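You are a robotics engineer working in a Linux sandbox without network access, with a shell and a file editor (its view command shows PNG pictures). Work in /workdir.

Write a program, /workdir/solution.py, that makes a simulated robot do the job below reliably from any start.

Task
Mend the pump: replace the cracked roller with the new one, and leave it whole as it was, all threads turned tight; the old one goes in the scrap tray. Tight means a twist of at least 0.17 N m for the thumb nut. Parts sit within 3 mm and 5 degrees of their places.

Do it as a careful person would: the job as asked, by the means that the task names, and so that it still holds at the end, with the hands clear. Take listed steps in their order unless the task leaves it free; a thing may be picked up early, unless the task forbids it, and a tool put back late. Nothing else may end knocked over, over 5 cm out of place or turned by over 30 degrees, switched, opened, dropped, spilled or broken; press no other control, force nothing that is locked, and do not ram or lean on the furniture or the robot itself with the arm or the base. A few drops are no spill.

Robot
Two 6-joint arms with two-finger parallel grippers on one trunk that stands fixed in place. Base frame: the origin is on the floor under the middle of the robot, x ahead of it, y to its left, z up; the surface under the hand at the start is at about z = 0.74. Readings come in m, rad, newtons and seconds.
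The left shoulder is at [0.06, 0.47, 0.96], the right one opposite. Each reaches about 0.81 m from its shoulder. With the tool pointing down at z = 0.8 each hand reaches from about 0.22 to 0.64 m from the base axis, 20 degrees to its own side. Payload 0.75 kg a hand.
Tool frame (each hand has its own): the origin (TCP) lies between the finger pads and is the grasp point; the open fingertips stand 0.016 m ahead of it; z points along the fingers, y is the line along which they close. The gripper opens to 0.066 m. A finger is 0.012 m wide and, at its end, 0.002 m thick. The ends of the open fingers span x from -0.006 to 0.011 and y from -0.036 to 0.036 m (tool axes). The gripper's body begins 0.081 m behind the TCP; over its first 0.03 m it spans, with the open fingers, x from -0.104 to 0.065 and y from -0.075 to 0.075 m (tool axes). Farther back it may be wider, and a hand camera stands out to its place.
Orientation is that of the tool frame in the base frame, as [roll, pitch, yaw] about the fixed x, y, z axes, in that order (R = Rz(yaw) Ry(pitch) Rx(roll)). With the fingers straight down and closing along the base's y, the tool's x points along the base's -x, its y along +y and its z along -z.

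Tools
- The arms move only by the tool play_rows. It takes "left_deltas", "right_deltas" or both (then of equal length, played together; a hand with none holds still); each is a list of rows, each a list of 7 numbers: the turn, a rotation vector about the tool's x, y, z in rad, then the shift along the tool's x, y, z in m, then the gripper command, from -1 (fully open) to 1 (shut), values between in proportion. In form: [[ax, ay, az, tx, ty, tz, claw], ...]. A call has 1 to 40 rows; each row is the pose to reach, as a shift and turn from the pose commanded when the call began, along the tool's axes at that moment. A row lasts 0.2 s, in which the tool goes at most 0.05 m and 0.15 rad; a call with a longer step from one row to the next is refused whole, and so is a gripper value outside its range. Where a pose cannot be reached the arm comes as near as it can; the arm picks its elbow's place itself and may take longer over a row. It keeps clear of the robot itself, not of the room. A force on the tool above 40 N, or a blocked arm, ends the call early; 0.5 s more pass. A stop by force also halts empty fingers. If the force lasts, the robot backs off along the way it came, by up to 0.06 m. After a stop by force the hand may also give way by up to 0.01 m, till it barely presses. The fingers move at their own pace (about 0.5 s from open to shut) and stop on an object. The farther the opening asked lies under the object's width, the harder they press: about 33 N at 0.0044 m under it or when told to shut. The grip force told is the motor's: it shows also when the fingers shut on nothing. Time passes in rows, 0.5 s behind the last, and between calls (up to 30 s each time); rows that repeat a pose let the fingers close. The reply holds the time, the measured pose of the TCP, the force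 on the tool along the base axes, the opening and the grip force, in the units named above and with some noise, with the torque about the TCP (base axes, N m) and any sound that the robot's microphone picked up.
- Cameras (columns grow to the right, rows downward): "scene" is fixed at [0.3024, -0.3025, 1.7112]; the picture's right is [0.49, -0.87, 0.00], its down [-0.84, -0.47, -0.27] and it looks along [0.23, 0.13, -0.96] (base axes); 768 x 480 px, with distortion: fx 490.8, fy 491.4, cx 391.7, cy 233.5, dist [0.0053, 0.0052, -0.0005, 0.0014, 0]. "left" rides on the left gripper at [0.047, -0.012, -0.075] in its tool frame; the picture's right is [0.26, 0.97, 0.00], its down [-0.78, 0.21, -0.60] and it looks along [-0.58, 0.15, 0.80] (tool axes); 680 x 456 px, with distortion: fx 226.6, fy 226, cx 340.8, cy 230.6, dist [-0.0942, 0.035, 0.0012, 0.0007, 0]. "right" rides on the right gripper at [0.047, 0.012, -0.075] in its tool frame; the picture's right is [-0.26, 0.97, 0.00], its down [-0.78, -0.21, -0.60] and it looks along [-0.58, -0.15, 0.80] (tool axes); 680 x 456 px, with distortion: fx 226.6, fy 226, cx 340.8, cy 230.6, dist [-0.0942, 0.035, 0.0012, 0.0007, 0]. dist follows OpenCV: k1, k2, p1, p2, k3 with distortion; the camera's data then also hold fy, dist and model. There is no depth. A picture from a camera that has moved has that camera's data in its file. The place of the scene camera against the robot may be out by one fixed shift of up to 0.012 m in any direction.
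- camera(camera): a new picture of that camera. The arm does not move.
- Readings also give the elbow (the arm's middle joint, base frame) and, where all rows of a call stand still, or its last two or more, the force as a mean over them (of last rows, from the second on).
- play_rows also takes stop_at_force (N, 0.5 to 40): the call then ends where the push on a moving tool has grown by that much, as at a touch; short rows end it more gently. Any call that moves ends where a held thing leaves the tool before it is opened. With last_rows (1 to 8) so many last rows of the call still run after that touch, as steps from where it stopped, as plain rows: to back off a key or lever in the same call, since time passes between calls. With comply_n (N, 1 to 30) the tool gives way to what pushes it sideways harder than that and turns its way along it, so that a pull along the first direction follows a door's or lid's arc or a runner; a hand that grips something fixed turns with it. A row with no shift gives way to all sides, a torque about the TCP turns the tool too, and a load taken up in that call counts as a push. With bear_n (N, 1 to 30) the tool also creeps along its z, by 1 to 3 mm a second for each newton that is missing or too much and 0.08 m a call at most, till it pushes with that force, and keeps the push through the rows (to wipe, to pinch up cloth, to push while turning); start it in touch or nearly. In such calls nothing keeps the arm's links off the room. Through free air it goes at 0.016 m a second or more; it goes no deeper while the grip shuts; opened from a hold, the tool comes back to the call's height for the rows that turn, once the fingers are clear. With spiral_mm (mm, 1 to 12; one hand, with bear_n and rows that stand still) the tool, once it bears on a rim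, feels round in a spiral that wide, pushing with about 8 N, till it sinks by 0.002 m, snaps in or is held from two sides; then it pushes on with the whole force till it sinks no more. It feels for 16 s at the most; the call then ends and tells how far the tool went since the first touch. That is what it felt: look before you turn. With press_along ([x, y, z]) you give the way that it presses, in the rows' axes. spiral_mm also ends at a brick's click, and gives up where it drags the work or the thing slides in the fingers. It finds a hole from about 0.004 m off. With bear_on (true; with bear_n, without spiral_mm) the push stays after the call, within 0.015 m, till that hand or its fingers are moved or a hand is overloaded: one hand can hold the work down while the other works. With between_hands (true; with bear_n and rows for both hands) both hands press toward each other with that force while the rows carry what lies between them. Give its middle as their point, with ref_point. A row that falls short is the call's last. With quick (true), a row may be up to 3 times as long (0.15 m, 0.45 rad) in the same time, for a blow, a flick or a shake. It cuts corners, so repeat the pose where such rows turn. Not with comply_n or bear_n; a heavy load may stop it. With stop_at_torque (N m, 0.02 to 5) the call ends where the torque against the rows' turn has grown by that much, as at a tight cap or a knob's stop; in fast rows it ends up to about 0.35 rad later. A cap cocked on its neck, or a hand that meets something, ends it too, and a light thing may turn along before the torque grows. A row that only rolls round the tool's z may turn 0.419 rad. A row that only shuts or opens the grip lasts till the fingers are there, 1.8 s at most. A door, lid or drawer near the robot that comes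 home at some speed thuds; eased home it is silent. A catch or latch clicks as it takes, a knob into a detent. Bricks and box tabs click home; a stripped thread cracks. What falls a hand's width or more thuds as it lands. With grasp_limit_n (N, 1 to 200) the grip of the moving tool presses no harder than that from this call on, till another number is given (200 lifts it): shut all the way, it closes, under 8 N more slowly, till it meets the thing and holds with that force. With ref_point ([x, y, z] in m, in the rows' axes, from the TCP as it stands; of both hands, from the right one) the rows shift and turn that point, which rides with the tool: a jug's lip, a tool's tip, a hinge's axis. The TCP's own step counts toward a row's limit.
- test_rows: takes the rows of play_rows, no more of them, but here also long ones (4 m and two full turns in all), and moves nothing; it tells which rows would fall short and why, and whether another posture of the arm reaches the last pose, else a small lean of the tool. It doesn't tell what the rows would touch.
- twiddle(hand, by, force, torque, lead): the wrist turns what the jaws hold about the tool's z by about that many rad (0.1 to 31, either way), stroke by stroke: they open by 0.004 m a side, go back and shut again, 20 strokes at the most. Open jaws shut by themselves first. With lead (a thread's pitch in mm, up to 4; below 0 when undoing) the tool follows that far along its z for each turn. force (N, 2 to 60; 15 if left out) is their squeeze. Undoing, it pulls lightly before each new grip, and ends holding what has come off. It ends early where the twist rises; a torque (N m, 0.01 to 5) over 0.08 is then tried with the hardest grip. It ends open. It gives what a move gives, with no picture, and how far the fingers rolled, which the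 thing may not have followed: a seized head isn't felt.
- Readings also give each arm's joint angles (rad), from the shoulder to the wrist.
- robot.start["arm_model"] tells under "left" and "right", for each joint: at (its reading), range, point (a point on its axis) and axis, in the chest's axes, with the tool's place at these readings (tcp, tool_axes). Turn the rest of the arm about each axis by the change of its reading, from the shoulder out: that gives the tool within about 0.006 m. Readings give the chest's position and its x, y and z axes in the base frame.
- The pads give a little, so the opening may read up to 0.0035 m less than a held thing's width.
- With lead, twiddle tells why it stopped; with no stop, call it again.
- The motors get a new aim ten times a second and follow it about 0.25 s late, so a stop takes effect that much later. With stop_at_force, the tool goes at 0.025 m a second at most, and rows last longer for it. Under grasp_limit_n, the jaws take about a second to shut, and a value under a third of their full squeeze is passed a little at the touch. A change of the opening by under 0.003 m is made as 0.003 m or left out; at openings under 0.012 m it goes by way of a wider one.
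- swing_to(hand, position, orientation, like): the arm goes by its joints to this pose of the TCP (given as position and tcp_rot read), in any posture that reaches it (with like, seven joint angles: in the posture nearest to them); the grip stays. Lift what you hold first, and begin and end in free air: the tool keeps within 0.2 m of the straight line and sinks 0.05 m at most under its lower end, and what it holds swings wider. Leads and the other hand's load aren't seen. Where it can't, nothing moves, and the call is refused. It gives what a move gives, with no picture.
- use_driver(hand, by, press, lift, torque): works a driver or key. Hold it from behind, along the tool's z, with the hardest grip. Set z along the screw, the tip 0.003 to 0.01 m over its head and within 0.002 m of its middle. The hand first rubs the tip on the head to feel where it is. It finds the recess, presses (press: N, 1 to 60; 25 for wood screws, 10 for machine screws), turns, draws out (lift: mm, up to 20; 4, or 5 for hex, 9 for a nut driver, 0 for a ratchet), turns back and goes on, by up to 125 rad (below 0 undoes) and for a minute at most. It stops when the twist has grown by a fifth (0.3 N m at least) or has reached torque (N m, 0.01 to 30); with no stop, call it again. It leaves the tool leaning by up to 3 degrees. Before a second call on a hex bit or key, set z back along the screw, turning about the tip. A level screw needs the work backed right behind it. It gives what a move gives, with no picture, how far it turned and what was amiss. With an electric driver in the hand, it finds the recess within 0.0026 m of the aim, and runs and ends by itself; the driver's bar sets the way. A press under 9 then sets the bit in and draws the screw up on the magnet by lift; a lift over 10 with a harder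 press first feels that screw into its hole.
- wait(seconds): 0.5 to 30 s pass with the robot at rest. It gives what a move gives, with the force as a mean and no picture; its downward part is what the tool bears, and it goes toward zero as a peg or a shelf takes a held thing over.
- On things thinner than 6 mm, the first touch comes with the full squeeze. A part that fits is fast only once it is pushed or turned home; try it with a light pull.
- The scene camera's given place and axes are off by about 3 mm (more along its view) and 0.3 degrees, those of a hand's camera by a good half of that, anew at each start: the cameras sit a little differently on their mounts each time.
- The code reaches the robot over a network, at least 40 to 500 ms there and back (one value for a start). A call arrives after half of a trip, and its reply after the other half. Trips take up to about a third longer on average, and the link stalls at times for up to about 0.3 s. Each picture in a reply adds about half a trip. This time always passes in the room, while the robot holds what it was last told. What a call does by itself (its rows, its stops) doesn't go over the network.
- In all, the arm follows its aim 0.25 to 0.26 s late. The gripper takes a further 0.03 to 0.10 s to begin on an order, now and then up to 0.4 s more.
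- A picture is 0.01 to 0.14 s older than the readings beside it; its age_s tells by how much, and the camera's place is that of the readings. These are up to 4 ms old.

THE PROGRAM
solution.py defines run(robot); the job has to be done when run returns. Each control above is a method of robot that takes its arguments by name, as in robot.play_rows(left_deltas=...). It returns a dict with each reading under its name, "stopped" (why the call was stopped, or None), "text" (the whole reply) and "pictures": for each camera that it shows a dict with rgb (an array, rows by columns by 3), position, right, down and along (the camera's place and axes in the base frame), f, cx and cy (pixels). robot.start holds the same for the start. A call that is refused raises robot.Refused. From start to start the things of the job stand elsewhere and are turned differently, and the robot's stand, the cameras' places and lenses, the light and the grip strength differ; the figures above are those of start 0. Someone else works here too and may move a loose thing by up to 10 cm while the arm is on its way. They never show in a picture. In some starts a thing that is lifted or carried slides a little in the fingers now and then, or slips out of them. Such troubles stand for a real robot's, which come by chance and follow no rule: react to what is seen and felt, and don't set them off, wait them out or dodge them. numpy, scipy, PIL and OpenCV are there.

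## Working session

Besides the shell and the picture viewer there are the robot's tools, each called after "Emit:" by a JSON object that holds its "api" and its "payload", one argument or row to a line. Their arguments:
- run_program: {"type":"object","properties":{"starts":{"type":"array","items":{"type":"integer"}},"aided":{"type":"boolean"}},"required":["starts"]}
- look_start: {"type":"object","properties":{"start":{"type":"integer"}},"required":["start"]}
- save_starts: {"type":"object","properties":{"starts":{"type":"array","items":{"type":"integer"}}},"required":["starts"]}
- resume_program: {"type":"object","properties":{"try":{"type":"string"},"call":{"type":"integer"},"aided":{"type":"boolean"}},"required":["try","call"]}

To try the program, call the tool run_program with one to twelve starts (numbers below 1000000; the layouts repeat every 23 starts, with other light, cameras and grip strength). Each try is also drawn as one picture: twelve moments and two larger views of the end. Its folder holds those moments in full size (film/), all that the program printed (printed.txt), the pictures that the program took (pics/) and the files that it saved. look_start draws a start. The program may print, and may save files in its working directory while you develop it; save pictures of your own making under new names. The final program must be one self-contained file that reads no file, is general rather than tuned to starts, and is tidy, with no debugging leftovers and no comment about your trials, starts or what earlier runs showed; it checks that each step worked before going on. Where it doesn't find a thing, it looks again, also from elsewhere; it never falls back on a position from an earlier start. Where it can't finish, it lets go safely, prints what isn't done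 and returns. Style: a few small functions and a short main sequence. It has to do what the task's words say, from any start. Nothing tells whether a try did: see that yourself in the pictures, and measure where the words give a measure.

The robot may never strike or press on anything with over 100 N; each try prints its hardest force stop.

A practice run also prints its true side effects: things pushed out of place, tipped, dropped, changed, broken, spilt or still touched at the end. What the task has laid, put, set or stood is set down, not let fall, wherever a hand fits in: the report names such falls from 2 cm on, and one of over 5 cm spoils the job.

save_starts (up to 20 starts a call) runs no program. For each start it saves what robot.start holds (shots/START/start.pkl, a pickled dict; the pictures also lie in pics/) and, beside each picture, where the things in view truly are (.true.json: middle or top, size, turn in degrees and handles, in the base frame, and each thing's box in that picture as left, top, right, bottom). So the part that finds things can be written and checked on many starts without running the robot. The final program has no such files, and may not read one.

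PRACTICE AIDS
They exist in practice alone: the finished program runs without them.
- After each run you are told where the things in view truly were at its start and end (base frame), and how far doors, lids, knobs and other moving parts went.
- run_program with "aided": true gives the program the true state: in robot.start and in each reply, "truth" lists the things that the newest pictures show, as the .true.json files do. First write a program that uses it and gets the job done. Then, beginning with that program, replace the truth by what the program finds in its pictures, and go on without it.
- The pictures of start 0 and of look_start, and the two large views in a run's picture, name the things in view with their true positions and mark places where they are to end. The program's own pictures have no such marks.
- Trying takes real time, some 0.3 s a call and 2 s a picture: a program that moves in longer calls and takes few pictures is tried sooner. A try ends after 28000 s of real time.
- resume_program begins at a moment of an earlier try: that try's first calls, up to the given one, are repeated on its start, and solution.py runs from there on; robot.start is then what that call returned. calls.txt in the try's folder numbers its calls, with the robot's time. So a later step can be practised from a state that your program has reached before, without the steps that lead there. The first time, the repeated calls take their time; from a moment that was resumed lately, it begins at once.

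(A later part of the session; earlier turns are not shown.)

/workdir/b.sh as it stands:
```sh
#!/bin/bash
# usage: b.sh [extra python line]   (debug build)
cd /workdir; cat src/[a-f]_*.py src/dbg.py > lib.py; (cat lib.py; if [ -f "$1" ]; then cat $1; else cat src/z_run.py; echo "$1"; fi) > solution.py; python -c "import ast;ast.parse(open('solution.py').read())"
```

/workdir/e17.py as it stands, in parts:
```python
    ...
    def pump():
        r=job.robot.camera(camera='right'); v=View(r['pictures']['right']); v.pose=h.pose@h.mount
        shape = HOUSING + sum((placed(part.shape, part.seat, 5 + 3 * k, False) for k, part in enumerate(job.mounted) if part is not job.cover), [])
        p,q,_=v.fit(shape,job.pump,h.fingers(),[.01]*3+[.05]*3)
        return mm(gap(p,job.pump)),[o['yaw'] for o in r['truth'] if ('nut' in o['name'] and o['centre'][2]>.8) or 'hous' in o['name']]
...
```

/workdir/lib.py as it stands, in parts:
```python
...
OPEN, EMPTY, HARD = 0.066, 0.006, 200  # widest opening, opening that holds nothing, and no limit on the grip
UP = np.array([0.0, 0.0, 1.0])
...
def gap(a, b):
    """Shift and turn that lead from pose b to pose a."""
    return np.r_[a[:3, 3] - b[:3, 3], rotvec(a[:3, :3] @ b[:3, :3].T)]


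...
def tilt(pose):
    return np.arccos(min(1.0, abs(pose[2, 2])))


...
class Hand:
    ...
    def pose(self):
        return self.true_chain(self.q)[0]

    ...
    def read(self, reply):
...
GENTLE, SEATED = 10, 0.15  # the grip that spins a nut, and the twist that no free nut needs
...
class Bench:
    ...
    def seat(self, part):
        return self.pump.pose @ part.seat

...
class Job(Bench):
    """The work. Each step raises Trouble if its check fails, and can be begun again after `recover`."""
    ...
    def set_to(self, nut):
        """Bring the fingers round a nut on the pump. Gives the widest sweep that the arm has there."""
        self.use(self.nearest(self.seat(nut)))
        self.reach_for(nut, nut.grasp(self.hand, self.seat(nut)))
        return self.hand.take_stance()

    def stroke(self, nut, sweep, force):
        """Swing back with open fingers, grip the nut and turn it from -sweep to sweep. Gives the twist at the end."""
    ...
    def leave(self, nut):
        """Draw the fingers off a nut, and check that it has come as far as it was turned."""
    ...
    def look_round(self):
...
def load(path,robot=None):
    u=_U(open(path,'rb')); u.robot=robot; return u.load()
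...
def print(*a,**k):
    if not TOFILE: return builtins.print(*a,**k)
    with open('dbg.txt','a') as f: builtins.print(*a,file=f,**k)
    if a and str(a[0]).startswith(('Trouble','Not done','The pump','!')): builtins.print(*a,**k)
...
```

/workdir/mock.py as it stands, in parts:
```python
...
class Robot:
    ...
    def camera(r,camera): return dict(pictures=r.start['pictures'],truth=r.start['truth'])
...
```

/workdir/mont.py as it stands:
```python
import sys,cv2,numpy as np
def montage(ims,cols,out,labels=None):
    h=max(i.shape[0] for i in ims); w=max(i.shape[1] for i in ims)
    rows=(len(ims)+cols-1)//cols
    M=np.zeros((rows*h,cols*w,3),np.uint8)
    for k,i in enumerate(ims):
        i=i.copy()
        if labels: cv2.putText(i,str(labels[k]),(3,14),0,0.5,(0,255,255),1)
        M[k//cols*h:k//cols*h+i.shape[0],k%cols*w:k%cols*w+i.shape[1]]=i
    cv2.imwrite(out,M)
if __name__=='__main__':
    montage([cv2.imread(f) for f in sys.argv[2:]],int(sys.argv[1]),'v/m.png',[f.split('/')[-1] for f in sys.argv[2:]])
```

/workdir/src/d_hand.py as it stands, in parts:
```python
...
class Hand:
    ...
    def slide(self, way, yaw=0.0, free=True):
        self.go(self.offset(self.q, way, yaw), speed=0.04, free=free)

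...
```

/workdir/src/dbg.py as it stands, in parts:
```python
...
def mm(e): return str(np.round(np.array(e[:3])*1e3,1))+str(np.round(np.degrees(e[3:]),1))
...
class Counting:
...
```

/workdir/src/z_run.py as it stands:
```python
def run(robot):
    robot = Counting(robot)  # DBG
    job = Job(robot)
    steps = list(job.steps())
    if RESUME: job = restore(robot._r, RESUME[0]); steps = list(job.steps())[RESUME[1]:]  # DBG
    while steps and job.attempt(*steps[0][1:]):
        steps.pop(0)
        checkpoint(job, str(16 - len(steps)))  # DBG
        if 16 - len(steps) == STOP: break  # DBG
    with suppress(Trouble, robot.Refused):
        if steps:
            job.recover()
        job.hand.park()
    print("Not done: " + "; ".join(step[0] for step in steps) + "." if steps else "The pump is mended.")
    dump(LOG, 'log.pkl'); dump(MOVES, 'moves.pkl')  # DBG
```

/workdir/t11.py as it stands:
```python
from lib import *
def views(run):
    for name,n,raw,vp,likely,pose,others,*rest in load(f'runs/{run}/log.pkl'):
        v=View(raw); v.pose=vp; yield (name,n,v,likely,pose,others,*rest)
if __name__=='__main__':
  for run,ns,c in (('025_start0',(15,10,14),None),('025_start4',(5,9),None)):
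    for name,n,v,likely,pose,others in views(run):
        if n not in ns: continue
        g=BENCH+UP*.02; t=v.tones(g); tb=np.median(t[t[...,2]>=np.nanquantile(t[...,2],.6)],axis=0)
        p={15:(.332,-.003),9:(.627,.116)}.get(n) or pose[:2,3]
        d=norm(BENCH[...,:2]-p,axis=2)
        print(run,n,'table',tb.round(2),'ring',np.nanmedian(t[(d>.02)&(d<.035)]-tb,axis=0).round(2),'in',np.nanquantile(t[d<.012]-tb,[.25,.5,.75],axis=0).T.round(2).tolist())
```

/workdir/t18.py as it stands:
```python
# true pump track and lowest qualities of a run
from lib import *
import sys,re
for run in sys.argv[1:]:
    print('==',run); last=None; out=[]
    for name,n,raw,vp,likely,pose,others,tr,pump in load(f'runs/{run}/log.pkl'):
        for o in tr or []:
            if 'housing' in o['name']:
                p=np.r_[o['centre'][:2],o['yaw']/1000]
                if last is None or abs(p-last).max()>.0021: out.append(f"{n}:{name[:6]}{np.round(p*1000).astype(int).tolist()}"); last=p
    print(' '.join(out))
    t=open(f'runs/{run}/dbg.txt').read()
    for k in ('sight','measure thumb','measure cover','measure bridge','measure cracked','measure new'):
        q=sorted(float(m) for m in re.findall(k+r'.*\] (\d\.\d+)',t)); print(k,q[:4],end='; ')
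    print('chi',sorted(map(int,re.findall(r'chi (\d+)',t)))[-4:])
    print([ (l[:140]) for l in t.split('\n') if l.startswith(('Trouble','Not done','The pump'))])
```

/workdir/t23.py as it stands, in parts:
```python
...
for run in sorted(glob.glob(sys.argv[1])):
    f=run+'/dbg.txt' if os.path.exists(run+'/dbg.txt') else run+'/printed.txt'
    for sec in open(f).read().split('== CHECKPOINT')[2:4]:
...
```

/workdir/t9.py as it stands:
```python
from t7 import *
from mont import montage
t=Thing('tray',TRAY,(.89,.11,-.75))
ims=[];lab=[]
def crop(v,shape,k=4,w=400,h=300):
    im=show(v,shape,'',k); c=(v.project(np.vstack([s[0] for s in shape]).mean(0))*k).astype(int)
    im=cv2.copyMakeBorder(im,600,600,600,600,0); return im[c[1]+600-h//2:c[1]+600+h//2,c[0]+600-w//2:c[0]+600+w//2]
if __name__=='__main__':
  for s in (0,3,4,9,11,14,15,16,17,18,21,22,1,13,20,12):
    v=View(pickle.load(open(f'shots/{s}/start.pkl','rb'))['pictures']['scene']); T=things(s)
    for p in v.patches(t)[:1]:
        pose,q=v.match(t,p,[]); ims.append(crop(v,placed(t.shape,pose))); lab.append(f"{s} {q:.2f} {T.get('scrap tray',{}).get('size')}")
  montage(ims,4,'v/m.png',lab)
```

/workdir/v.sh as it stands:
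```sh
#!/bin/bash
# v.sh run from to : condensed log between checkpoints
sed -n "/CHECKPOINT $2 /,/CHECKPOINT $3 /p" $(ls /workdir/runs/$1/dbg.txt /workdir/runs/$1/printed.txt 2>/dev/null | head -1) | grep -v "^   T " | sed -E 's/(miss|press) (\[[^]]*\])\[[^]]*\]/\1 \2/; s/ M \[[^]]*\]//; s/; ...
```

View /workdir/v/m.png

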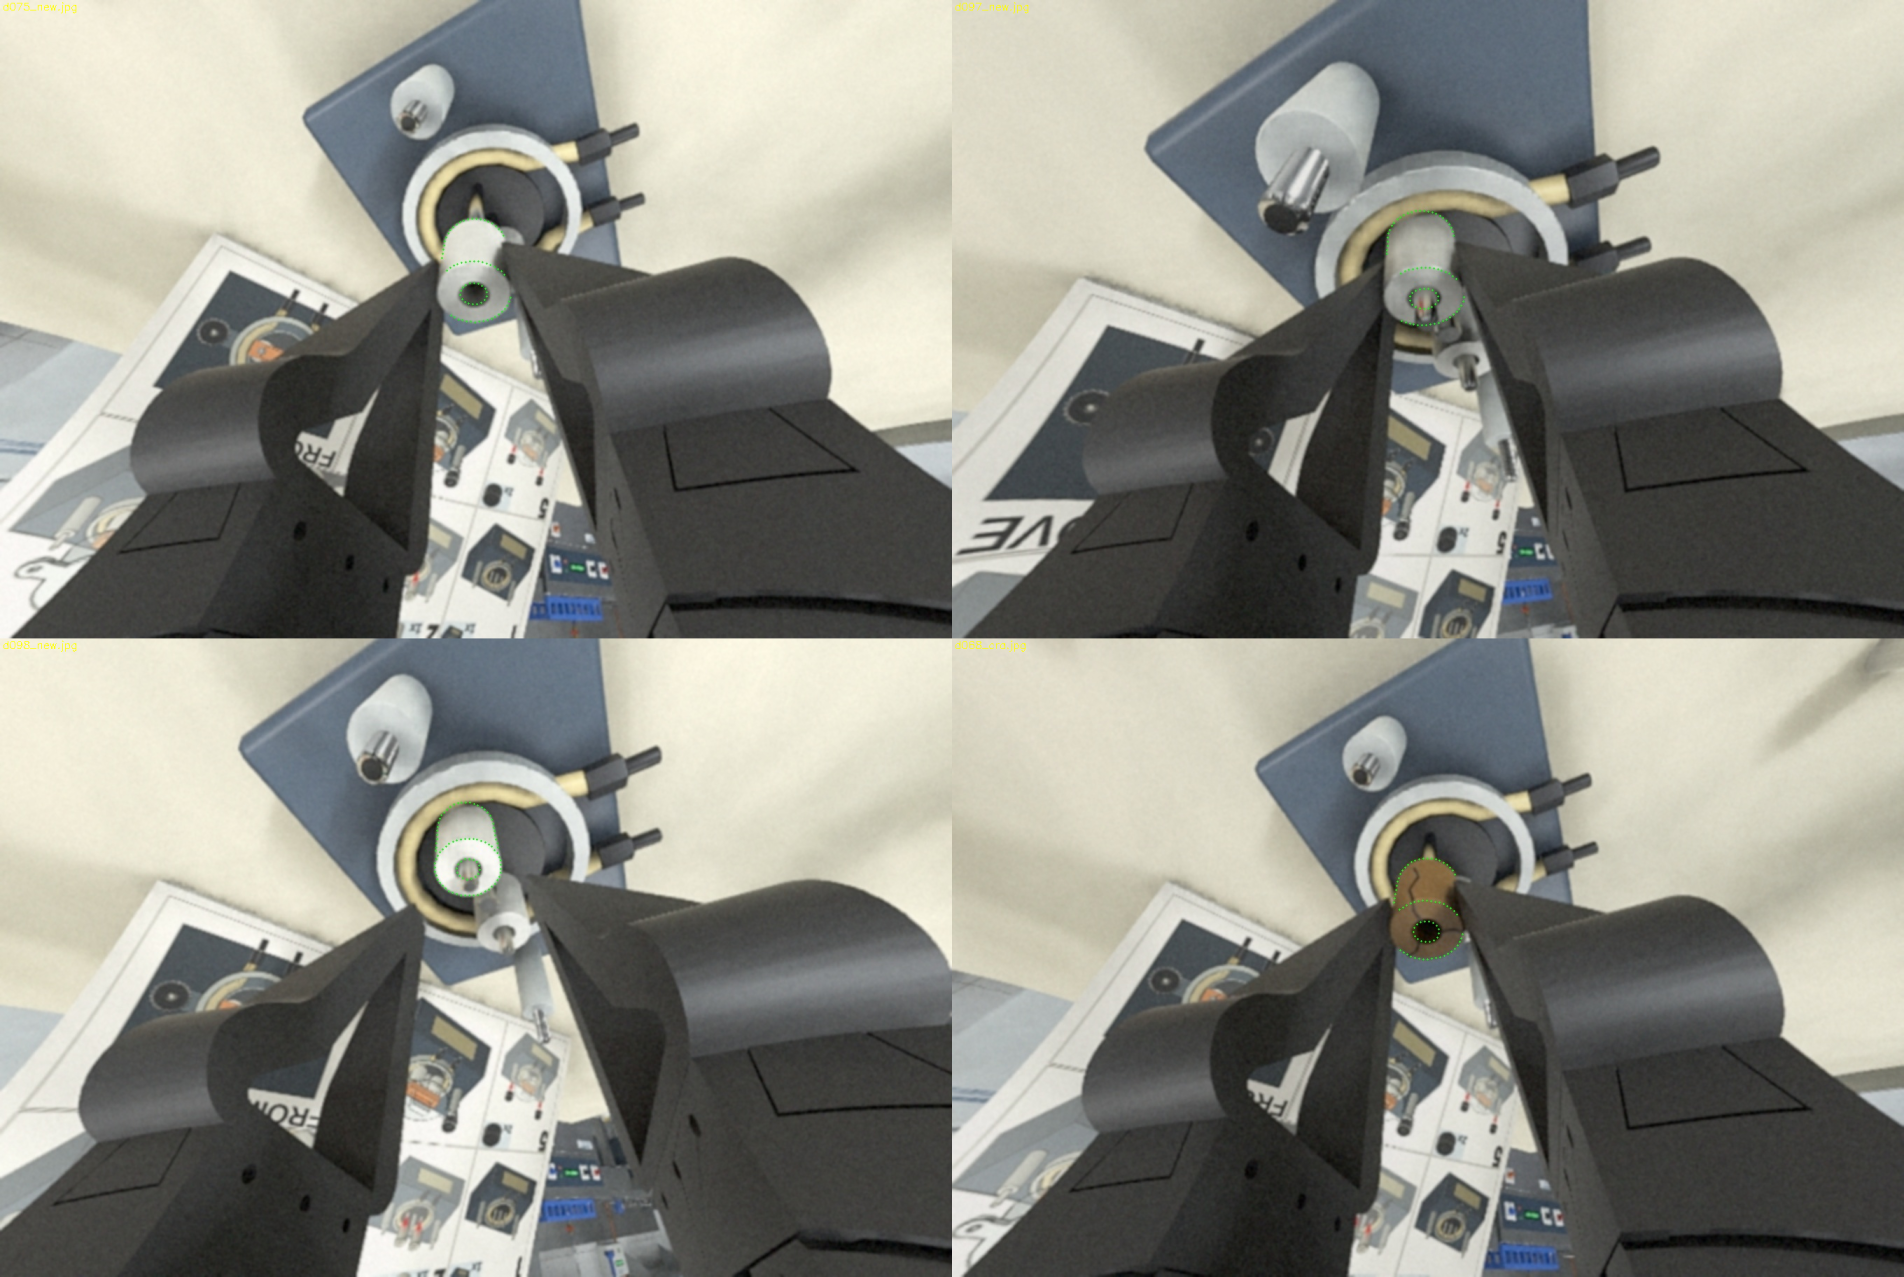

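```bash
cd /workdir && cat > t24.py <<'EOF'
from lib import *
import re,glob,sys
for r in sorted(glob.glob('runs/03[3-9]_*')+glob.glob('runs/04*')):
    f=r+'/dbg.txt' if os.path.exists(r+'/dbg.txt') else r+'/printed.txt'
    s=open(f).read()
    if 'CHECKPOINT 9 ' not in s or 'CHECKPOINT 8 ' not in s: continue
    job,_=load(r+'/ck_9.pkl'); P=job.pump.pose[:3,:3]; sg=np.sign(job.new.seat[0,3])
    s=s[s.index('CHECKPOINT 8 '):s.index('CHECKPOINT 9 ')]
    seqs=[];cur=[]
    for l in s.split('\n'):
        if l.strip().startswith('press'):
            cur.append([np.array(x.split(),float) for x in re.findall(r'\[([^\]]*)\]',l)])
        elif cur: seqs.append(cur); cur=[]
    print(r[5:],job.hand.side,'sign',sg)
    for q in seqs:
        last=q[-1]
        near=[p for p in q if -p[0][2]<7]
        p=near[0] if near else last
        pos=-(P.T@p[0])*[sg,sg,1]; w=-(P.T@p[1]); lean=np.array([w[1],-w[0]])*sg
        print('    end',last[0][2],' first near: out,side,z',pos.round(1),'lean out,side',lean.round(1),' z:',[x[0][2].item() for x in near],'Fz',[x[2][2].item() for x in near])
EOF
python t24.py
```

```text
035_start118 left sign 1.0
    end -1.1  first near: out,side,z [0.1 0.2 0.5] lean out,side [1.6 1. ]  z: [-0.5, -1.1] Fz [-4.0, -2.0]
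035_start134 left sign -1.0
    end 0.2  first near: out,side,z [0.3 0.4 4.1] lean out,side [0.7 1.8]  z: [-4.1, -3.6, 0.3, 0.2] Fz [-0.1, -0.1, 2.4, 6.7]
036_start122 left sign 1.0
    end -0.2  first near: out,side,z [-0.8  0.4  6.1] lean out,side [ 2.1 -0.1]  z: [-6.1, -1.2, -0.2, -0.2] Fz [0.0, 2.2, 6.3, 2.4]
036_start129 right sign -1.0
    end -0.5  first near: out,side,z [-0.1 -0.6  0.6] lean out,side [-1.1  1.3]  z: [-0.6, -0.5] Fz [-0.4, 2.8]
036_start130 left sign -1.0
    end -6.2  first near: out,side,z [0.3 0.5 6.9] lean out,side [0.3 1.4]  z: [-6.9, -6.6, -6.2] Fz [8.5, 11.5, 7.9]
    end -36.1  first near: out,side,z [ 3.3  2.5 36.1] lean out,side [-0.2 -0.5]  z: [] Fz []
    end -8.9  first near: out,side,z [0.5 0.2 8.9] lean out,side [0.3 1.2]  z: [] Fz []
    end -9.3  first near: out,side,z [0.3 0.2 9.3] lean out,side [0.4 0.9]  z: [] Fz []
    end -39.3  first near: out,side,z [ 1.9  3.2 39.3] lean out,side [ 0.3 -1. ]  z: [] Fz []
    end -0.9  first near: out,side,z [0.9 0.7 3.8] lean out,side [0.6 1.2]  z: [-3.8, -3.7, -1.4, -0.9] Fz [6.5, 5.2, 7.8, 11.2]
036_start133 right sign 1.0
    end -0.6  first near: out,side,z [-0.2 -0.3  4.7] lean out,side [0.5 1.8]  z: [-4.7, -0.6, -0.6] Fz [2.3, 0.1, -0.3]
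036_start136 right sign -1.0
    end 1.3  first near: out,side,z [-0.2  0.   3.7] lean out,side [-1.7 -0.7]  z: [-3.7, -3.5, -3.2, -2.8, 1.3, 1.3] Fz [0.7, 1.6, 6.1, 11.7, 15.0, 15.2]
036_start137 right sign -1.0
    end -4.1  first near: out,side,z [ 0.4 -0.6  4.2] lean out,side [-1.5  1.2]  z: [-4.2, -4.1, -4.3, -4.1] Fz [-1.6, 9.8, 6.7, 15.6]
    end -4.6  first near: out,side,z [ 0.5 -0.2  5.5] lean out,side [-1.6  0.7]  z: [-5.5, -5.0, -4.6, -4.6] Fz [-3.2, 6.7, 11.6, 7.0]
    end -3.7  first near: out,side,z [-0.1 -0.4  4.4] lean out,side [-1.4  1. ]  z: [-4.4, -4.5, -4.4, -4.2, -3.7] Fz [2.3, 4.4, 7.3, 17.9, 19.2]
    end 0.2  first near: out,side,z [-0.1 -0.   6.8] lean out,side [-1.6  0.5]  z: [-6.8, -2.7, 0.2, 0.2] Fz [1.2, 4.4, -0.6, -2.1]
037_start230 right sign -1.0
    end -0.7  first near: out,side,z [-0.2 -0.4  0.7] lean out,side [-1.4  1.3]  z: [-0.7, -0.7] Fz [4.7, 5.8]
037_start231 left sign -1.0
    end 1.0  first near: out,side,z [ 0.2 -0.3  1.4] lean out,side [0.1 2.2]  z: [-1.4, 0.9, 1.0] Fz [0.5, 3.8, 3.9]
037_start234 right sign -1.0
    end -3.0  first near: out,side,z [ 0.9 -0.4  5.7] lean out,side [-1.8  0.1]  z: [-5.7, -5.0, -4.9, -3.0, -3.1, -3.0] Fz [-0.8, 7.1, 11.0, 14.7, 14.4, 20.7]
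    end -0.3  first near: out,side,z [-0.4 -0.   5.3] lean out,side [-1.3  0.1]  z: [-5.3, -1.2, -0.1, -0.3] Fz [-1.0, -0.6, 0.6, -2.2]
037_start235 right sign -1.0
    end -1.8  first near: out,side,z [0.2 0.3 4.6] lean out,side [-2.  -0.3]  z: [-4.6, -4.6, -4.6, -4.5, -2.9, -1.8] Fz [11.1, 8.7, 11.6, 13.1, 19.0, 15.8]
    end -35.8  first near: out,side,z [-2.2 -0.  35.8] lean out,side [-0.1 -0.7]  z: [] Fz []
    end -39.4  first near: out,side,z [-4.7 -0.3 39.4] lean out,side [0.9 0.5]  z: [] Fz []
    end -0.1  first near: out,side,z [-0.5  0.6 -0.1] lean out,side [-2.1 -1.1]  z: [0.1, -0.1] Fz [1.6, 0.9]
037_start236 right sign -1.0
    end -0.7  first near: out,side,z [0.1 0.  3.3] lean out,side [-1.9 -0.1]  z: [-3.3, -0.9, -0.7] Fz [1.6, -1.8, 3.0]
037_start238 right sign 1.0
    end 0.6  first near: out,side,z [ 0.8 -1.2  5.9] lean out,side [-1.4  1.4]  z: [-5.9, 0.5, 0.6] Fz [-1.9, 4.0, 5.2]
037_start240 left sign -1.0
    end -1.0  first near: out,side,z [0.3 0.4 2.4] lean out,side [-0.1  1.7]  z: [-2.4, -0.9, -1.0] Fz [-0.1, 3.0, 0.2]
037_start241 right sign -1.0
    end 0.1  first near: out,side,z [ 0.4 -0.2  1.3] lean out,side [-2.1  0.7]  z: [-1.3, 0.0, 0.1] Fz [-1.4, 5.3, 6.1]
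037_start242 right sign -1.0
    end -3.8  first near: out,side,z [0.3 0.3 4. ] lean out,side [-1.4  0.9]  z: [-4.0, -3.9, -3.8] Fz [3.3, 2.9, 9.7]
    end -39.3  first near: out,side,z [-3.1  1.2 39.3] lean out,side [ 0.5 -0.6]  z: [] Fz []
    end -4.1  first near: out,side,z [ 0.3 -0.3  6.3] lean out,side [-1.1  1.4]  z: [-6.3, -4.4, -4.3, -4.1] Fz [-5.2, 1.0, 6.2, 8.0]
    end -6.4  first near: out,side,z [ 1.  -0.5  6.5] lean out,side [-1.9  0.9]  z: [-6.5, -6.4] Fz [-1.2, 7.1]
    end -3.9  first near: out,side,z [0.1 0.3 4.9] lean out,side [-1.2  0.7]  z: [-4.9, -3.9, -3.9] Fz [-1.0, 6.7, 1.4]
    end -4.2  first near: out,side,z [0.3 0.1 4.6] lean out,side [-1.3  1.3]  z: [-4.6, -4.3, -4.2, -4.2] Fz [-3.4, 4.6, 10.6, 8.4]
    end -2.9  first near: out,side,z [0.4 0.3 4.4] lean out,side [-1.8  0.5]  z: [-4.4, -4.4, -4.2, -4.1, -2.9, -2.9] Fz [0.4, -1.8, 9.0, 17.1, 14.6, 16.4]
    end -3.9  first near: out,side,z [0.1 0.3 4.2] lean out,side [-0.8  1.2]  z: [-4.2, -4.0, -3.9] Fz [0.4, 4.5, 11.4]
    end -3.6  first near: out,side,z [0.  0.4 3.8] lean out,side [-1.5  0.9]  z: [-3.8, -3.5, -3.5, -3.6] Fz [1.3, 5.1, 12.2, 11.7]
    end -4.1  first near: out,side,z [0.4 0.5 4.3] lean out,side [-1.6  0.6]  z: [-4.3, -4.2, -4.2, -4.1] Fz [3.1, 7.1, 9.1, 13.9]
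    end -4.2  first near: out,side,z [0.3 0.5 6.1] lean out,side [-1.3  0.9]  z: [-6.1, -4.3, -4.3, -4.1, -4.2] Fz [4.0, 7.4, 3.4, 11.1, 10.3]
    end -4.1  first near: out,side,z [ 0.8 -0.5  5.6] lean out,side [-2.1  0.9]  z: [-5.6, -4.5, -4.2, -4.2, -4.1] Fz [-4.2, 0.8, 8.2, 10.5, 16.0]
    end -3.3  first near: out,side,z [0.3 0.1 3.6] lean out,side [-1.2  0.7]  z: [-3.6, -3.4, -3.3] Fz [0.6, 7.3, 11.0]
    end -3.3  first near: out,side,z [-0.1  0.3  3.7] lean out,side [-1.3  1.3]  z: [-3.7, -3.4, -3.3] Fz [2.3, 13.8, 13.5]
    end -35.3  first near: out,side,z [-2.2  1.3 35.3] lean out,side [-0.2 -0.3]  z: [] Fz []
    end 0.5  first near: out,side,z [ 0.1 -0.4  5. ] lean out,side [-0.9  1. ]  z: [-5.0, 0.5, 0.5] Fz [-3.0, 1.1, 3.2]
037_start243 right sign 1.0
    end 0.5  first near: out,side,z [-0.3  0.1  4.7] lean out,side [-0.   1.6]  z: [-4.7, 0.9, 0.5] Fz [-0.9, 1.0, -3.6]
```

```bash
cd /workdir && grep -c "slipped\|left the\|leaves" runs/0[23]*/printed.txt | grep -v ":0"; cat runs/037_start239/printed.txt; ./v.sh 037_start239 4 5 | head -60; grep -h "^Trouble" runs/03[0-9]*/printed.txt | sort | uniq -c | sort -rn
```

```text
runs/022_start4/printed.txt:1
runs/032_start0/printed.txt:4
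runs/037_start239/printed.txt:1
Trouble: stopped in row 6 (right hand): the held thing left the tool; the commanded pose is now the measured one.
Trouble: stopped in row 5 (right hand): the force on the tool passed its limit at 40 N (the readings are from after the stop); the commanded pose is now the measured one.
Trouble: stopped in row 6 (right hand): the force on the tool passed its limit at 40 N (the readings are from after the stop); the commanded pose is now the measured one.
Trouble: stopped in row 6 (right hand): the force on the tool passed its limit at 40 N (the readings are from after the stop); the commanded pose is now the measured one.
Not done: take off the cover; take off the bridge; tell which roller is cracked; put it in the scrap tray; mount the new roller; mount the bridge; mount the cover; set a thumb nut on; turn it tight; set a thumb nut on; turn it tight; check the scrap tray.

== CHECKPOINT 4 call 173 t 348.7
 sight [0.3 -0. -0.2][-0.1 0.2 -0. ] 0.97 chi 0 [-1.9 0. -23.7] [0.4 0.3 2.1]
gripped t 358.5 p [469.3 -79. 854. ] op 0.0112 F [2. 1.3 0.1] gf 33.0
 measure cover [-0.3 -0. 0. ][-0.1 -0.1 0.2] 0.41
Trouble: stopped in row 6 (right hand): the held thing left the tool.
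trouble t 362.9 p [467.9 -84.5 929.9] op 0.0 F [-18.1 -17.2 -5.8] gf 22.6 ['stopped in row 6 (right hand): the held thing left the tool']
 find pump 2 0.87 [468. -79.2 742.8][0. -0. 117.5]
PUMP [468. -79.2 740. ][0. 0. -62.5]
 sight [-1.6 -0.5 0.1][-0.1 0.1 0.3] 0.96 chi 5 [4.2 -0.3 -25.5] [0.9 -0.8 -11.8] [0.4 -1. -11.6] [0.5 -0.8 -11.5] [0.5 -0.8 -11.4] [0.5 -0.8 -11.4] [0.5 -0.7 -11.3] [0.5 -0.7 -11.3]
Trouble: stopped in row 5 (right hand): the force on the tool passed its limit at 40 N (the readings are from after the stop).
trouble t 392.0 p [467.4 -78.2 867.7] op 0.0238 F [8.4 10. 8.6] gf 0.1 ['stops so far: 1, the hardest at 40 N', 'stopped in row 5 (right hand): the force on the tool passed its limit at 40 N (the readings are from after the stop)'
 find pump 2 0.89 [468.1 -79.3 743. ][0. -0. 117.5]
PUMP [468.1 -79.3 740. ][0. 0. -62.5]
 sight [-0.4 -0.3 0.3][0. -0. 0.1] 0.99 chi 0 [2.6 2.7 -10.6]
Trouble: stopped in row 6 (right hand): the force on the tool passed its limit at 40 N (the readings are from after the stop).
trouble t 412.0 p [466. -81.6 866.6] op 0.023 F [7.3 6.8 9.6] gf 0.1 ['stops so far: 2, the hardest at 40 N', 'stopped in row 6 (right hand): the force on the tool passed its limit at 40 N (the readings are from after the stop)']
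 find pump 2 0.9 [468.1 -79.3 743. ][0. -0. 117.5]
PUMP [468.1 -79.3 740. ][0. 0. -62.5]
 sight [0.1 0.3 -0.1][0. -0.1 0. ] 0.98 chi 0 [1.9 -0.4 -11.8]
Trouble: stopped in row 6 (right hand): the force on the tool passed its limit at 40 N (the readings are from after the stop).
trouble t 431.3 p [466.9 -78.2 867.6] op 0.0238 F [3. 3.1 7.9] gf 0.0 ['stops so far: 3, the hardest at 40 N', 'stopped in row 6 (right hand): the force on the tool passed its limit at 40 N (the readings are from after the stop)']
Not done: take off the cover; take off the bridge; tell which roller is cracked; put it in the scrap tray; mount the new roller; mount the bridge; mount the cover; set a thumb nut on; turn it tight; set a thumb nut on; turn it tig
      6 Trouble: the thumb nut is not where it should be.
      4 Trouble: the fingers lost the thumb nut.
      3 Trouble: stopped in row 5 (right hand): the force on the tool passed its limit at 40 N (the readings are from after the stop); the commanded pose is now the measured one.
      2 Trouble: stopped in row 6 (right hand): the force on the tool passed its limit at 40 N (the readings are from after the stop); the commanded pose is now the measured one.
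      2 Trouble: something is in the fingers' way.
      1 Trouble: the new roller is not where it should be.
      1 Trouble: the new roller does not go onto its seat.
      1 Trouble: the cover does not come free.
      1 Trouble: stopped in row 9 (right hand): the force on the tool passed its limit at 40 N (the readings are from after the stop); the commanded pose is now the measured one.
      1 Trouble: stopped in row 6 (right hand): the held thing left the tool; the commanded pose is now the measured one.
      1 Trouble: out of reach.
```

```bash
cd /workdir && ls runs/037_start239 | tr '\n' ' '; tail -30 runs/037_start239/calls.txt | cut -c1-200; python t18.py $(ls runs | grep ^037) 2>&1 | cut -c1-260
```

```text
calls.txt ck_1.pkl ck_2.pkl ck_3.pkl ck_4.pkl d001_fingers.jpg d002_fingers.jpg d003_find.jpg d004_find.jpg d005_find.jpg d006_find.jpg d007_new.jpg d008_new.jpg d009_new.jpg d010_new.jpg d011_new.jpg d012_new.jpg d013_new.jpg d014_new.jpg d015_find.jpg d016_thu.jpg d017_thu.jpg d018_thu.jpg d019_thu.jpg d020_thu.jpg d021_thu.jpg d022_thu.jpg d023_thu.jpg d024_thu.jpg d025_thu.jpg d026_thu.jpg d027_thu.jpg d028_thu.jpg d029_thu.jpg d030_thu.jpg d031_sight.jpg d032_thu.jpg d033_thu.jpg d034_thu.jpg d035_thu.jpg d036_thu.jpg d037_thu.jpg d038_thu.jpg d039_thu.jpg d040_thu.jpg d041_thu.jpg d042_thu.jpg d043_sight.jpg d044_thu.jpg d045_thu.jpg d046_thu.jpg d047_thu.jpg d048_cov.jpg d049_find.jpg d050_find.jpg d051_find.jpg dbg.txt film film.png log.pkl moves.pkl pics printed.txt solution.py 193 387.0 s play_rows
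194 388.8 s play_rows
195 390.6 s play_rows
196 392.0 s play_rows
197 392.1 s camera
198 393.1 s play_rows
199 395.7 s play_rows
200 397.4 s play_rows
201 398.2 s swing_to
202 400.4 s swing_to
203 400.4 s camera
204 410.0 s play_rows
205 410.0 s camera
206 412.0 s play_rows
207 412.1 s camera
208 413.3 s play_rows
209 415.9 s play_rows
210 417.7 s play_rows
211 418.5 s swing_to
212 420.6 s swing_to
213 420.6 s camera
214 429.0 s play_rows
215 429.1 s camera
216 431.3 s play_rows
217 431.4 s camera
218 432.6 s play_rows
219 435.3 s play_rows
220 436.9 s play_rows
221 437.7 s swing_to
222 439.8 s swing_to
== 037_start230
3:find p[529, -137, -117] 117:thumb [526, -135, -115]
sight [0.91, 0.93, 0.93, 0.93]; measure thumb [0.62, 0.62, 0.63, 0.65]; measure cover [0.62, 0.63, 0.64, 0.67]; measure bridge [0.93, 0.97, 0.97, 0.97]; measure cracked [0.81, 0.83, 0.86]; measure new [0.61, 0.62, 0.64, 0.73]; chi [2, 7, 10, 35]
['The pump is mended.']
== 037_start231
3:find p[429, 52, -135] 53:cracke[426, 53, -136]
sight [0.88, 0.91, 0.91, 0.91]; measure thumb [0.0, 0.85, 0.86, 0.87]; measure cover [0.52, 0.54, 0.56, 0.61]; measure bridge [0.86, 0.92, 0.94, 0.96]; measure cracked [0.74, 0.79, 0.8, 0.8]; measure new [0.56, 0.67, 0.69, 0.7]; chi [13, 34, 37, 123]
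['Trouble: the thumb nut is not where it should be.', 'The pump is mended.']
== 037_start232
3:find p[507, -104, -118] 29:thumb [504, -102, -116]
sight [0.88, 0.88, 0.94, 0.95]; measure thumb [0.29, 0.35, 0.36, 0.68]; measure cover []; measure bridge []; measure cracked []; measure new [0.71, 0.77, 0.77, 0.78]; chi [6, 7, 7, 111]
['Trouble: the thumb nut is not where it should be.', 'Trouble: the fingers lost the thumb nut.', 'Trouble: the fingers lost the thumb nut.', 'Trouble: stopped in row 9 (right hand): the force on the tool passed its limit at 40 N (the readings are from after t
== 037_start234
3:find p[455, -143, -126]
sight [0.93, 0.93, 0.93, 0.94]; measure thumb [0.75, 0.78, 0.81, 0.81]; measure cover [0.45, 0.45, 0.46, 0.61]; measure bridge [0.86, 0.88, 0.89, 0.91]; measure cracked [0.68, 0.76, 0.85]; measure new [0.6, 0.61, 0.7, 0.7]; chi [1, 2, 3, 3]
['The pump is mended.']
== 037_start235
3:find p[456, -63, -145]
sight [0.9, 0.92, 0.92, 0.92]; measure thumb [0.8, 0.81, 0.82, 0.83]; measure cover [0.5, 0.57, 0.62, 0.68]; measure bridge [0.92, 0.92, 0.93, 0.95]; measure cracked [0.65, 0.71, 0.87]; measure new [0.59, 0.63, 0.68, 0.71]; chi [6, 8, 14, 42]
['The pump is mended.']
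== 037_start236
3:find p[465, -69, -140]
sight [0.91, 0.92, 0.93, 0.93]; measure thumb [0.82, 0.83, 0.84, 0.84]; measure cover [0.54, 0.62, 0.65, 0.66]; measure bridge [0.89, 0.92, 0.92, 0.97]; measure cracked [0.73, 0.74, 0.85]; measure new [0.66, 0.68, 0.7, 0.71]; chi [1, 1, 4, 7]
['The pump is mended.']
== 037_start238
3:find p[460, -59, -83]
sight [0.84, 0.9, 0.9, 0.9]; measure thumb [0.69, 0.75, 0.76, 0.8]; measure cover [0.54, 0.54, 0.58, 0.67]; measure bridge [0.86, 0.93, 0.95, 0.96]; measure cracked [0.68, 0.77, 0.85]; measure new [0.64, 0.67, 0.68, 0.72]; chi [7, 8, 9, 16]
["Trouble: something is in the fingers' way.", 'The pump is mended.']
== 037_start239
3:find p[457, -86, -63]
sight [0.89, 0.89, 0.92, 0.93]; measure thumb [0.84, 0.85, 0.86, 0.87]; measure cover [0.41]; measure bridge []; measure cracked []; measure new [0.62, 0.69, 0.72, 0.77]; chi [2, 5, 5, 14]
['Trouble: stopped in row 6 (right hand): the held thing left the tool; the commanded pose is now the measured one.', 'Trouble: stopped in row 5 (right hand): the force on the tool passed its limit at 40 N (the readings are from after the stop); the commanded'
== 037_start240
3:find p[417, 53, -144] 100:thumb [417, 55, -141]
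sight [0.89, 0.9, 0.9, 0.9]; measure thumb [0.82, 0.83, 0.84, 0.84]; measure cover [0.36, 0.39, 0.47, 0.56]; measure bridge [0.93, 0.94, 0.96, 0.97]; measure cracked [0.69, 0.69, 0.73, 0.78]; measure new [0.65, 0.71, 0.72, 0.74]; chi [4, 6, 8, 18]
['The pump is mended.']
== 037_start241
3:find p[503, -94, -123] 119:thumb [502, -92, -120]
sight [0.89, 0.9, 0.91, 0.91]; measure thumb [0.81, 0.82, 0.84, 0.84]; measure cover [0.61, 0.64, 0.65, 0.66]; measure bridge [0.85, 0.92, 0.97, 0.97]; measure cracked [0.71, 0.72, 0.81]; measure new [0.61, 0.71, 0.72, 0.74]; chi [4, 7, 36, 37]
['Trouble: stopped in row 5 (right hand): the force on the tool passed its limit at 40 N (the readings are from after the stop); the commanded', 'The pump is mended.']
== 037_start242
3:find p[526, -102, -117] 150:thumb [524, -100, -114]
sight [0.92, 0.94, 0.95, 0.95]; measure thumb [0.0, 0.58, 0.59, 0.59]; measure cover [0.64, 0.65, 0.66, 0.74]; measure bridge [0.91, 0.93, 0.94, 0.95]; measure cracked [0.67, 0.81, 0.83]; measure new [0.65, 0.66, 0.67, 0.69]; chi [2, 8, 23, 25]
['Trouble: the cover does not come free.', 'Trouble: the new roller does not go onto its seat.', 'Trouble: the thumb nut is not where it should be.', 'The pump is mended.']
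== 037_start243
3:find p[464, -68, -52] 46:thumb [461, -69, -50] 125:thumb [458, -70, -49] 129:thumb [455, -71, -46]
sight [0.86, 0.88, 0.89, 0.89]; measure thumb [0.84, 0.84, 0.85, 0.86]; measure cover [0.47, 0.47, 0.62, 0.62]; measure bridge [0.92, 0.92, 0.93, 0.93]; measure cracked [0.72, 0.73, 0.84]; measure new [0.67, 0.69, 0.7, 0.75]; chi [4, 5, 63, 346]
['The pump is mended.']
```

```bash
cd /workdir && grep -n "Trouble\|CHECKPOINT" runs/037_start241/dbg.txt | cut -c1-100 | head -8; ./v.sh 037_start241 2 3 | tail -42; cat t16.py
```

```text
6:== CHECKPOINT 1 call 10 t 10.5
32:== CHECKPOINT 2 call 51 t 110.0
180:Trouble: stopped in row 5 (right hand): the force on the tool passed its limit at 40 N (the read
221:== CHECKPOINT 3 call 211 t 421.4
286:== CHECKPOINT 4 call 267 t 530.6
296:== CHECKPOINT 5 call 279 t 555.6
312:== CHECKPOINT 6 call 297 t 591.3
315:== CHECKPOINT 7 call 299 t 597.2
stroke -0.74 twist -0.14 t 297.3 p [537.2 -56.1 865.6] op 0.0241 F [-20.9 -16.2 -1.8] gf 7.8
[(0.866, 81.0)]
 measure thumb nut [0.1 -0.6 -0. ][0. -0. -0.] 0.92 [2. -0.6 2.8]
stroke -0.55 twist -0.06 t 303.4 p [537.3 -55.2 862.9] op 0.0238 F [3.9 2.8 -0.6] gf 10.4
[(0.866, 164.0)]
 measure thumb nut [-0.2 0.2 0.2][-0. -0.1 0.1] 1.0 [0.2 1.2 -1.6]
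stroke -0.55 twist -0.09 t 309.4 p [537.3 -54.2 868.3] op 0.0241 F [-13.2 -8.8 1.2] gf 8.4
[(0.866, -134.0)]
 measure thumb nut [-0. 0.2 0.1][-0. -0. -0.] 0.86 [1.6 0.7 4.1] [1.6 0.7 4.1] [-0.8 -1.3 0.3]
stroke -0.55 twist 0.02 t 317.0 p [538. -51.6 867.2] op 0.0241 F [-10.4 -8. -1.2] gf 8.3
[(0.866, -73.0)]
 measure thumb nut [0.1 0.1 -0.1][-0. -0. -0.1] 0.93 [2.1 -2. 0.7] [2.1 -2. 0.7] [0.1 0.3 0.9]
stroke -0.55 twist -0.02 t 324.6 p [537.1 -53.8 867.8] op 0.0239 F [-4.6 -3.5 -2.1] gf 8.5
[(0.866, -5.0)]
 sight [3.6 -2.9 -0.1][0. 0.1 -2. ] 0.93 chi 37
 measure thumb nut [-1.5 0. 1. ][0. -0.1 0.1] 1.0
 sight [0.4 -0.9 -0.1][-0. 0. -0.9] 0.94 chi 4 [0.7 -0.2 -22.5] [0.3 0.2 -2.2]
gripped t 338.5 p [538.8 -53. 869.8] op 0.0234 F [1.7 1.2 0.9] gf 33.0
Trouble: stopped in row 5 (right hand): the force on the tool passed its limit at 40 N (the readings are from after the stop).
trouble t 340.0 p [536.9 -54.4 879.8] op 0.0234 F [-13.9 -13.8 -0.3] gf 33.4 ['stops so far: 1, the hardest at 40 N', 'stopped in row 5 (right hand): the force on the tool passed its limit at 40 N (the readings are from after the 
 find pump 3 0.86 [505.1 -102.7 746.1][-0.1 0.1 59.4]
PUMP [505.1 -102.7 740. ][0. 0. 59.4]
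 sight [-3. 2.7 -0. ][0. 0. 1.9] 0.9 chi 36 [3.9 -0.7 -24.3] [-1.7 -3.7 -6. ] [-0.9 -0.1 3.7] [2.5 1. 5.4] [1.7 2. 7. ] [0. 0.6 -5.7] [-1.1 -1.7 -8.4] [1.7 1.4 0.7]
 measure thumb nut [-1. -1.1 0.3][0. -0.1 -0. ] 1.0 [-1. -0.3 0.4]
stroke -0.40 twist -0.28 t 374.8 p [536.8 -51.8 866.1] op 0.0236 F [13.7 12.4 3.4] gf 32.7 ['stops so far: 1, the hardest at 40 N']
[(0.866, 26.0)]
 measure thumb nut [-0.3 -0. -0. ][-0. -0.1 -0.1] 0.99 [1.2 2.2 0. ]
stroke -0.55 twist 0.08 t 381.1 p [535.1 -59.1 866.4] op 0.0203 F [-7.7 -8.1 -0.3] gf 8.8 ['stops so far: 1, the hardest at 40 N']
[(0.866, 28.0)]
 measure thumb nut [-0.3 0.2 -0.2][-0. -0.1 0.1] 0.96 [2.1 -0.3 3. ]
stroke -0.55 twist -0.02 t 387.2 p [536.1 -54. 864.8] op 0.0239 F [-4.7 -4.5 -3.2] gf 8.0 ['stops so far: 1, the hardest at 40 N']
[(0.866, 26.0)]
 sight [-0.4 0.9 0.2][-0. -0.1 0.6] 0.89 chi 3
 measure thumb nut [-0.4 -0.7 1.1][0. -0. -0.] 1.0
 sight [-0.1 -0.4 -0.4][-0.1 0. 0.2] 0.94 chi 0 [0.1 1.4 -20. ] [-1.5 -0.2 -4.1] [0.7 -1. 0.4] [1.5 2.3 3.1] [1.4 0.9 3.5] [0.7 0.3 1.9]
gripped t 406.9 p [535.6 -50.6 866.2] op 0.0238 F [16. 14.5 0.8] gf 33.0 ['stops so far: 1, the hardest at 40 N']
 measure thumb nut [-0.7 -0.5 1.6][0. -0. -0.1] 1.0
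 measure thumb nut [-0.1 -0. 0.1][0. 0.1 -0.1] 1.0
down t 418.1 p [356.1 -267.2 749.2] op 0.0238 F [-1. -1.4 1.4] gf 33.4 ['stops so far: 1, the hardest at 40 N']
[6. 2.9 1.7][1. -1.4 -0. ]
 measure thumb nut [-0.2 3.7 0.2][-0.1 0. -0.1] 1.0
== CHECKPOINT 3 call 211 t 421.4
from t11 import *
import sys
from mont import montage
from t9 import crop
ims=[];lab=[]
for name,n,v,likely,pose,others,tr,pump in views(sys.argv[1]):
    if name==sys.argv[2] and int(sys.argv[3])<=n<=int(sys.argv[4]):
        T=[(o['centre'],o['yaw'],o['tilt']) for o in tr or [] if o['name']==name and norm(np.array(o['centre'])[:2]-pose[:2,3])<.04]
        print(n,mm(gap(inv(pump)@pose,shift()))[:24],T)
        sh={'thumb nut':NUT,'cover':COVER,'bridge':BRIDGE}.get(name,ROLLER)
        ims.append(crop(v,placed(sh,pose)+others,2,300,240) if 0 else crop(v,placed(sh,pose),2,300,240)); lab.append(str(n))
montage(ims,5,'v/m.png',lab)
```

```bash
cd /workdir && ./v.sh 037_start242 4 5; ./v.sh 037_start238 14 15 | head -24; cat e19.py
```

```text
== CHECKPOINT 4 call 216 t 529.2
 sight [0.2 0.1 0. ][-0.1 0. 0. ] 0.98 chi 0 [0.1 0.5 -21.1] [0.4 0.6 0. ]
gripped t 541.0 p [530.4 -107. 857.4] op 0.0116 F [-7.3 -5.8 0.1] gf 33.0
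Trouble: the cover does not come free.
trouble t 543.6 p [527.8 -108.1 873.1] op 0.0112 F [21.4 18.6 0.8] gf 32.9
 find pump 3 0.95 [527.8 -106.4 741. ][-0.1 -0. 65.2]
PUMP [527.8 -106.4 740. ][0. 0. 65.2]
 sight [-1.8 0.9 0. ][-0.1 0.1 1.7] 0.98 chi 25 [1.8 -1.3 -26.5] [-0. -0.1 1.2]
gripped t 571.2 p [528.3 -105.8 856.4] op 0.0118 F [12.8 11.6 4.4] gf 33.2
 measure cover [1.7 -0.6 0.5][-0.2 -0.7 -1.4] 0.64
 measure cover [-0.1 -0.1 0.3][-0.5 -0.6 0.4] 0.78
down t 583.8 p [289.8 -95.9 782.5] op 0.0112 F [-1.3 -1. 0.8] gf 32.9
[0.4 3.5 1.8][0.3 -0.8 0.1]
 measure cover [-1.2 -2.3 -1.9][-0.4 0.3 0.3] 0.81
== CHECKPOINT 5 call 240 t 587.8

== CHECKPOINT 14 call 434 t 1010.2
 sight [-1. 0.8 0. ][0. -0.3 0.5] 0.95 chi 2 [3.4 -0.2 -20. ] [-1.4 1.1 -1.2] [0.7 -1.1 -1.4] [-0.5 0.6 -6.3] [1.9 -1.3 3.1] [1.9 -2.9 7.5] [0.4 -0.7 3.1] [-1.5 1.5 -4. ] [3.2 -3.6 4.7] [3.5 -4.1 9.9]
Trouble: something is in the fingers' way.
trouble t 1043.7 p [468.2 13.4 864.5] op 0.0381 F [16.8 -19.5 0.9] gf 0.1
 find pump 4 0.77 [475.4 -48.2 741.2][0. -0.1 96.8]
PUMP [475.4 -48.2 740. ][0. 0. -83.2]
 sight [-0.3 -0.3 0.5][0.1 -0.3 -0.1] 0.9 chi 0 [1.7 1.1 -33.6] [-0.4 1.2 -2. ] [0.8 -0.4 0.4]
 measure thumb nut [-0.6 -0.2 1.3][-0.1 -0.1 -0. ] 0.95 [0.3 -0.8 1.5]
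stroke 0.25 twist -0.02 t 1075.9 p [467.4 12.9 863.6] op 0.0234 F [6.8 -8.4 -3.4] gf 33.5
[(0.866, 85.0)]
 measure thumb nut [0. 0. 0.3][0. -0.1 -0. ] 0.95 [1.7 0.3 0.3]
stroke 0.84 twist 0.08 t 1083.2 p [468. 14.2 864.1] op 0.0241 F [12.1 -12.5 0.3] gf 8.4
[(0.866, 56.0)]
 measure thumb nut [0.1 -0. -1.1][0. -0.1 -0.1] 0.92 [1.7 -0.6 -1.7]
stroke 0.84 twist 0.05 t 1090.9 p [467.9 15.4 866.9] op 0.024 F [-3.4 4.4 0.4] gf 9.3
[(0.866, -40.0)]
 measure thumb nut [-0. -0.2 0.3][-0. -0.1 -0.1] 0.95 [1.4 -0.2 3. ]
stroke 0.84 twist -0.01 t 1099.5 p [468.2 14.4 861. ] op 0.024 F [13.1 -11.3 2.3] gf 9.7
[(0.865, -132.0)]
 measure thumb nut [-0.4 0.3 -1.6][0. -0.1 -0.2] 0.85 [1.3 -0.5 -2.2]
stroke 0.84 twist 0.13 t 1107.5 p [467.9 15. 866.3] op 0.0241 F [-21.2 17.7 -7.7] gf 9.4
[(0.865, 135.0)]
 measure thumb nut [0.6 -0.2 1.3][0. -0.1 -0. ] 0.93 [1.3 -1.9 4.4] [1.3 -1.9 4.4] [-0.3 0.7 0.7]
TRIES=1
def run(robot):
    robot=Counting(robot); job=Job(robot); job.look_round()
    h=job.nearest(job.pump.pose); nut=max(job.nuts,key=lambda n:apart(h.shoulder,job.seat(n)))
    checkpoint(job,'1')
    for k,step in enumerate((job.take_off,job.mount,job.tighten)):
        if not job.attempt(step,nut): break
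        checkpoint(job,str(k+2))
    dump(LOG, 'log.pkl'); dump(MOVES, 'moves.pkl')
```

```bash
cd /workdir && cat > e21.py <<'EOF'
def run(robot):
    robot=Counting(robot); job=Job(robot); job.look_round()
    for nut in job.nuts:
        job.set_to(nut); h=job.hand
        for force,way in ((HARD,.010),(GENTLE,.010),(GENTLE,.014),(HARD,.014),(GENTLE,.02),(HARD,.02)):
            try:
                job.stroke(nut,-0.4,force)
                p=h.pose; f=h.force
                h.slide(UP*way,free=False)
                t=robot.camera(camera=h.side)['truth']
                print('!',force,way,'lean',round(tilt(p),2),'rose',mm(gap(h.pose,p)),'Fz',f[2],h.force[2],'op',h.opening,[(o['centre'][2],o['tilt']) for o in t if 'cover' in o['name']])
                h.slide(UP*(p[2,3]-h.pose[2,3]-1e-4),free=False)
                print('!    back',mm(gap(h.pose,p)),h.force)
            except Trouble as t: print('!',t)
        job.leave(nut)
EOF
./b.sh e21.py
```

```text
(no output)
```

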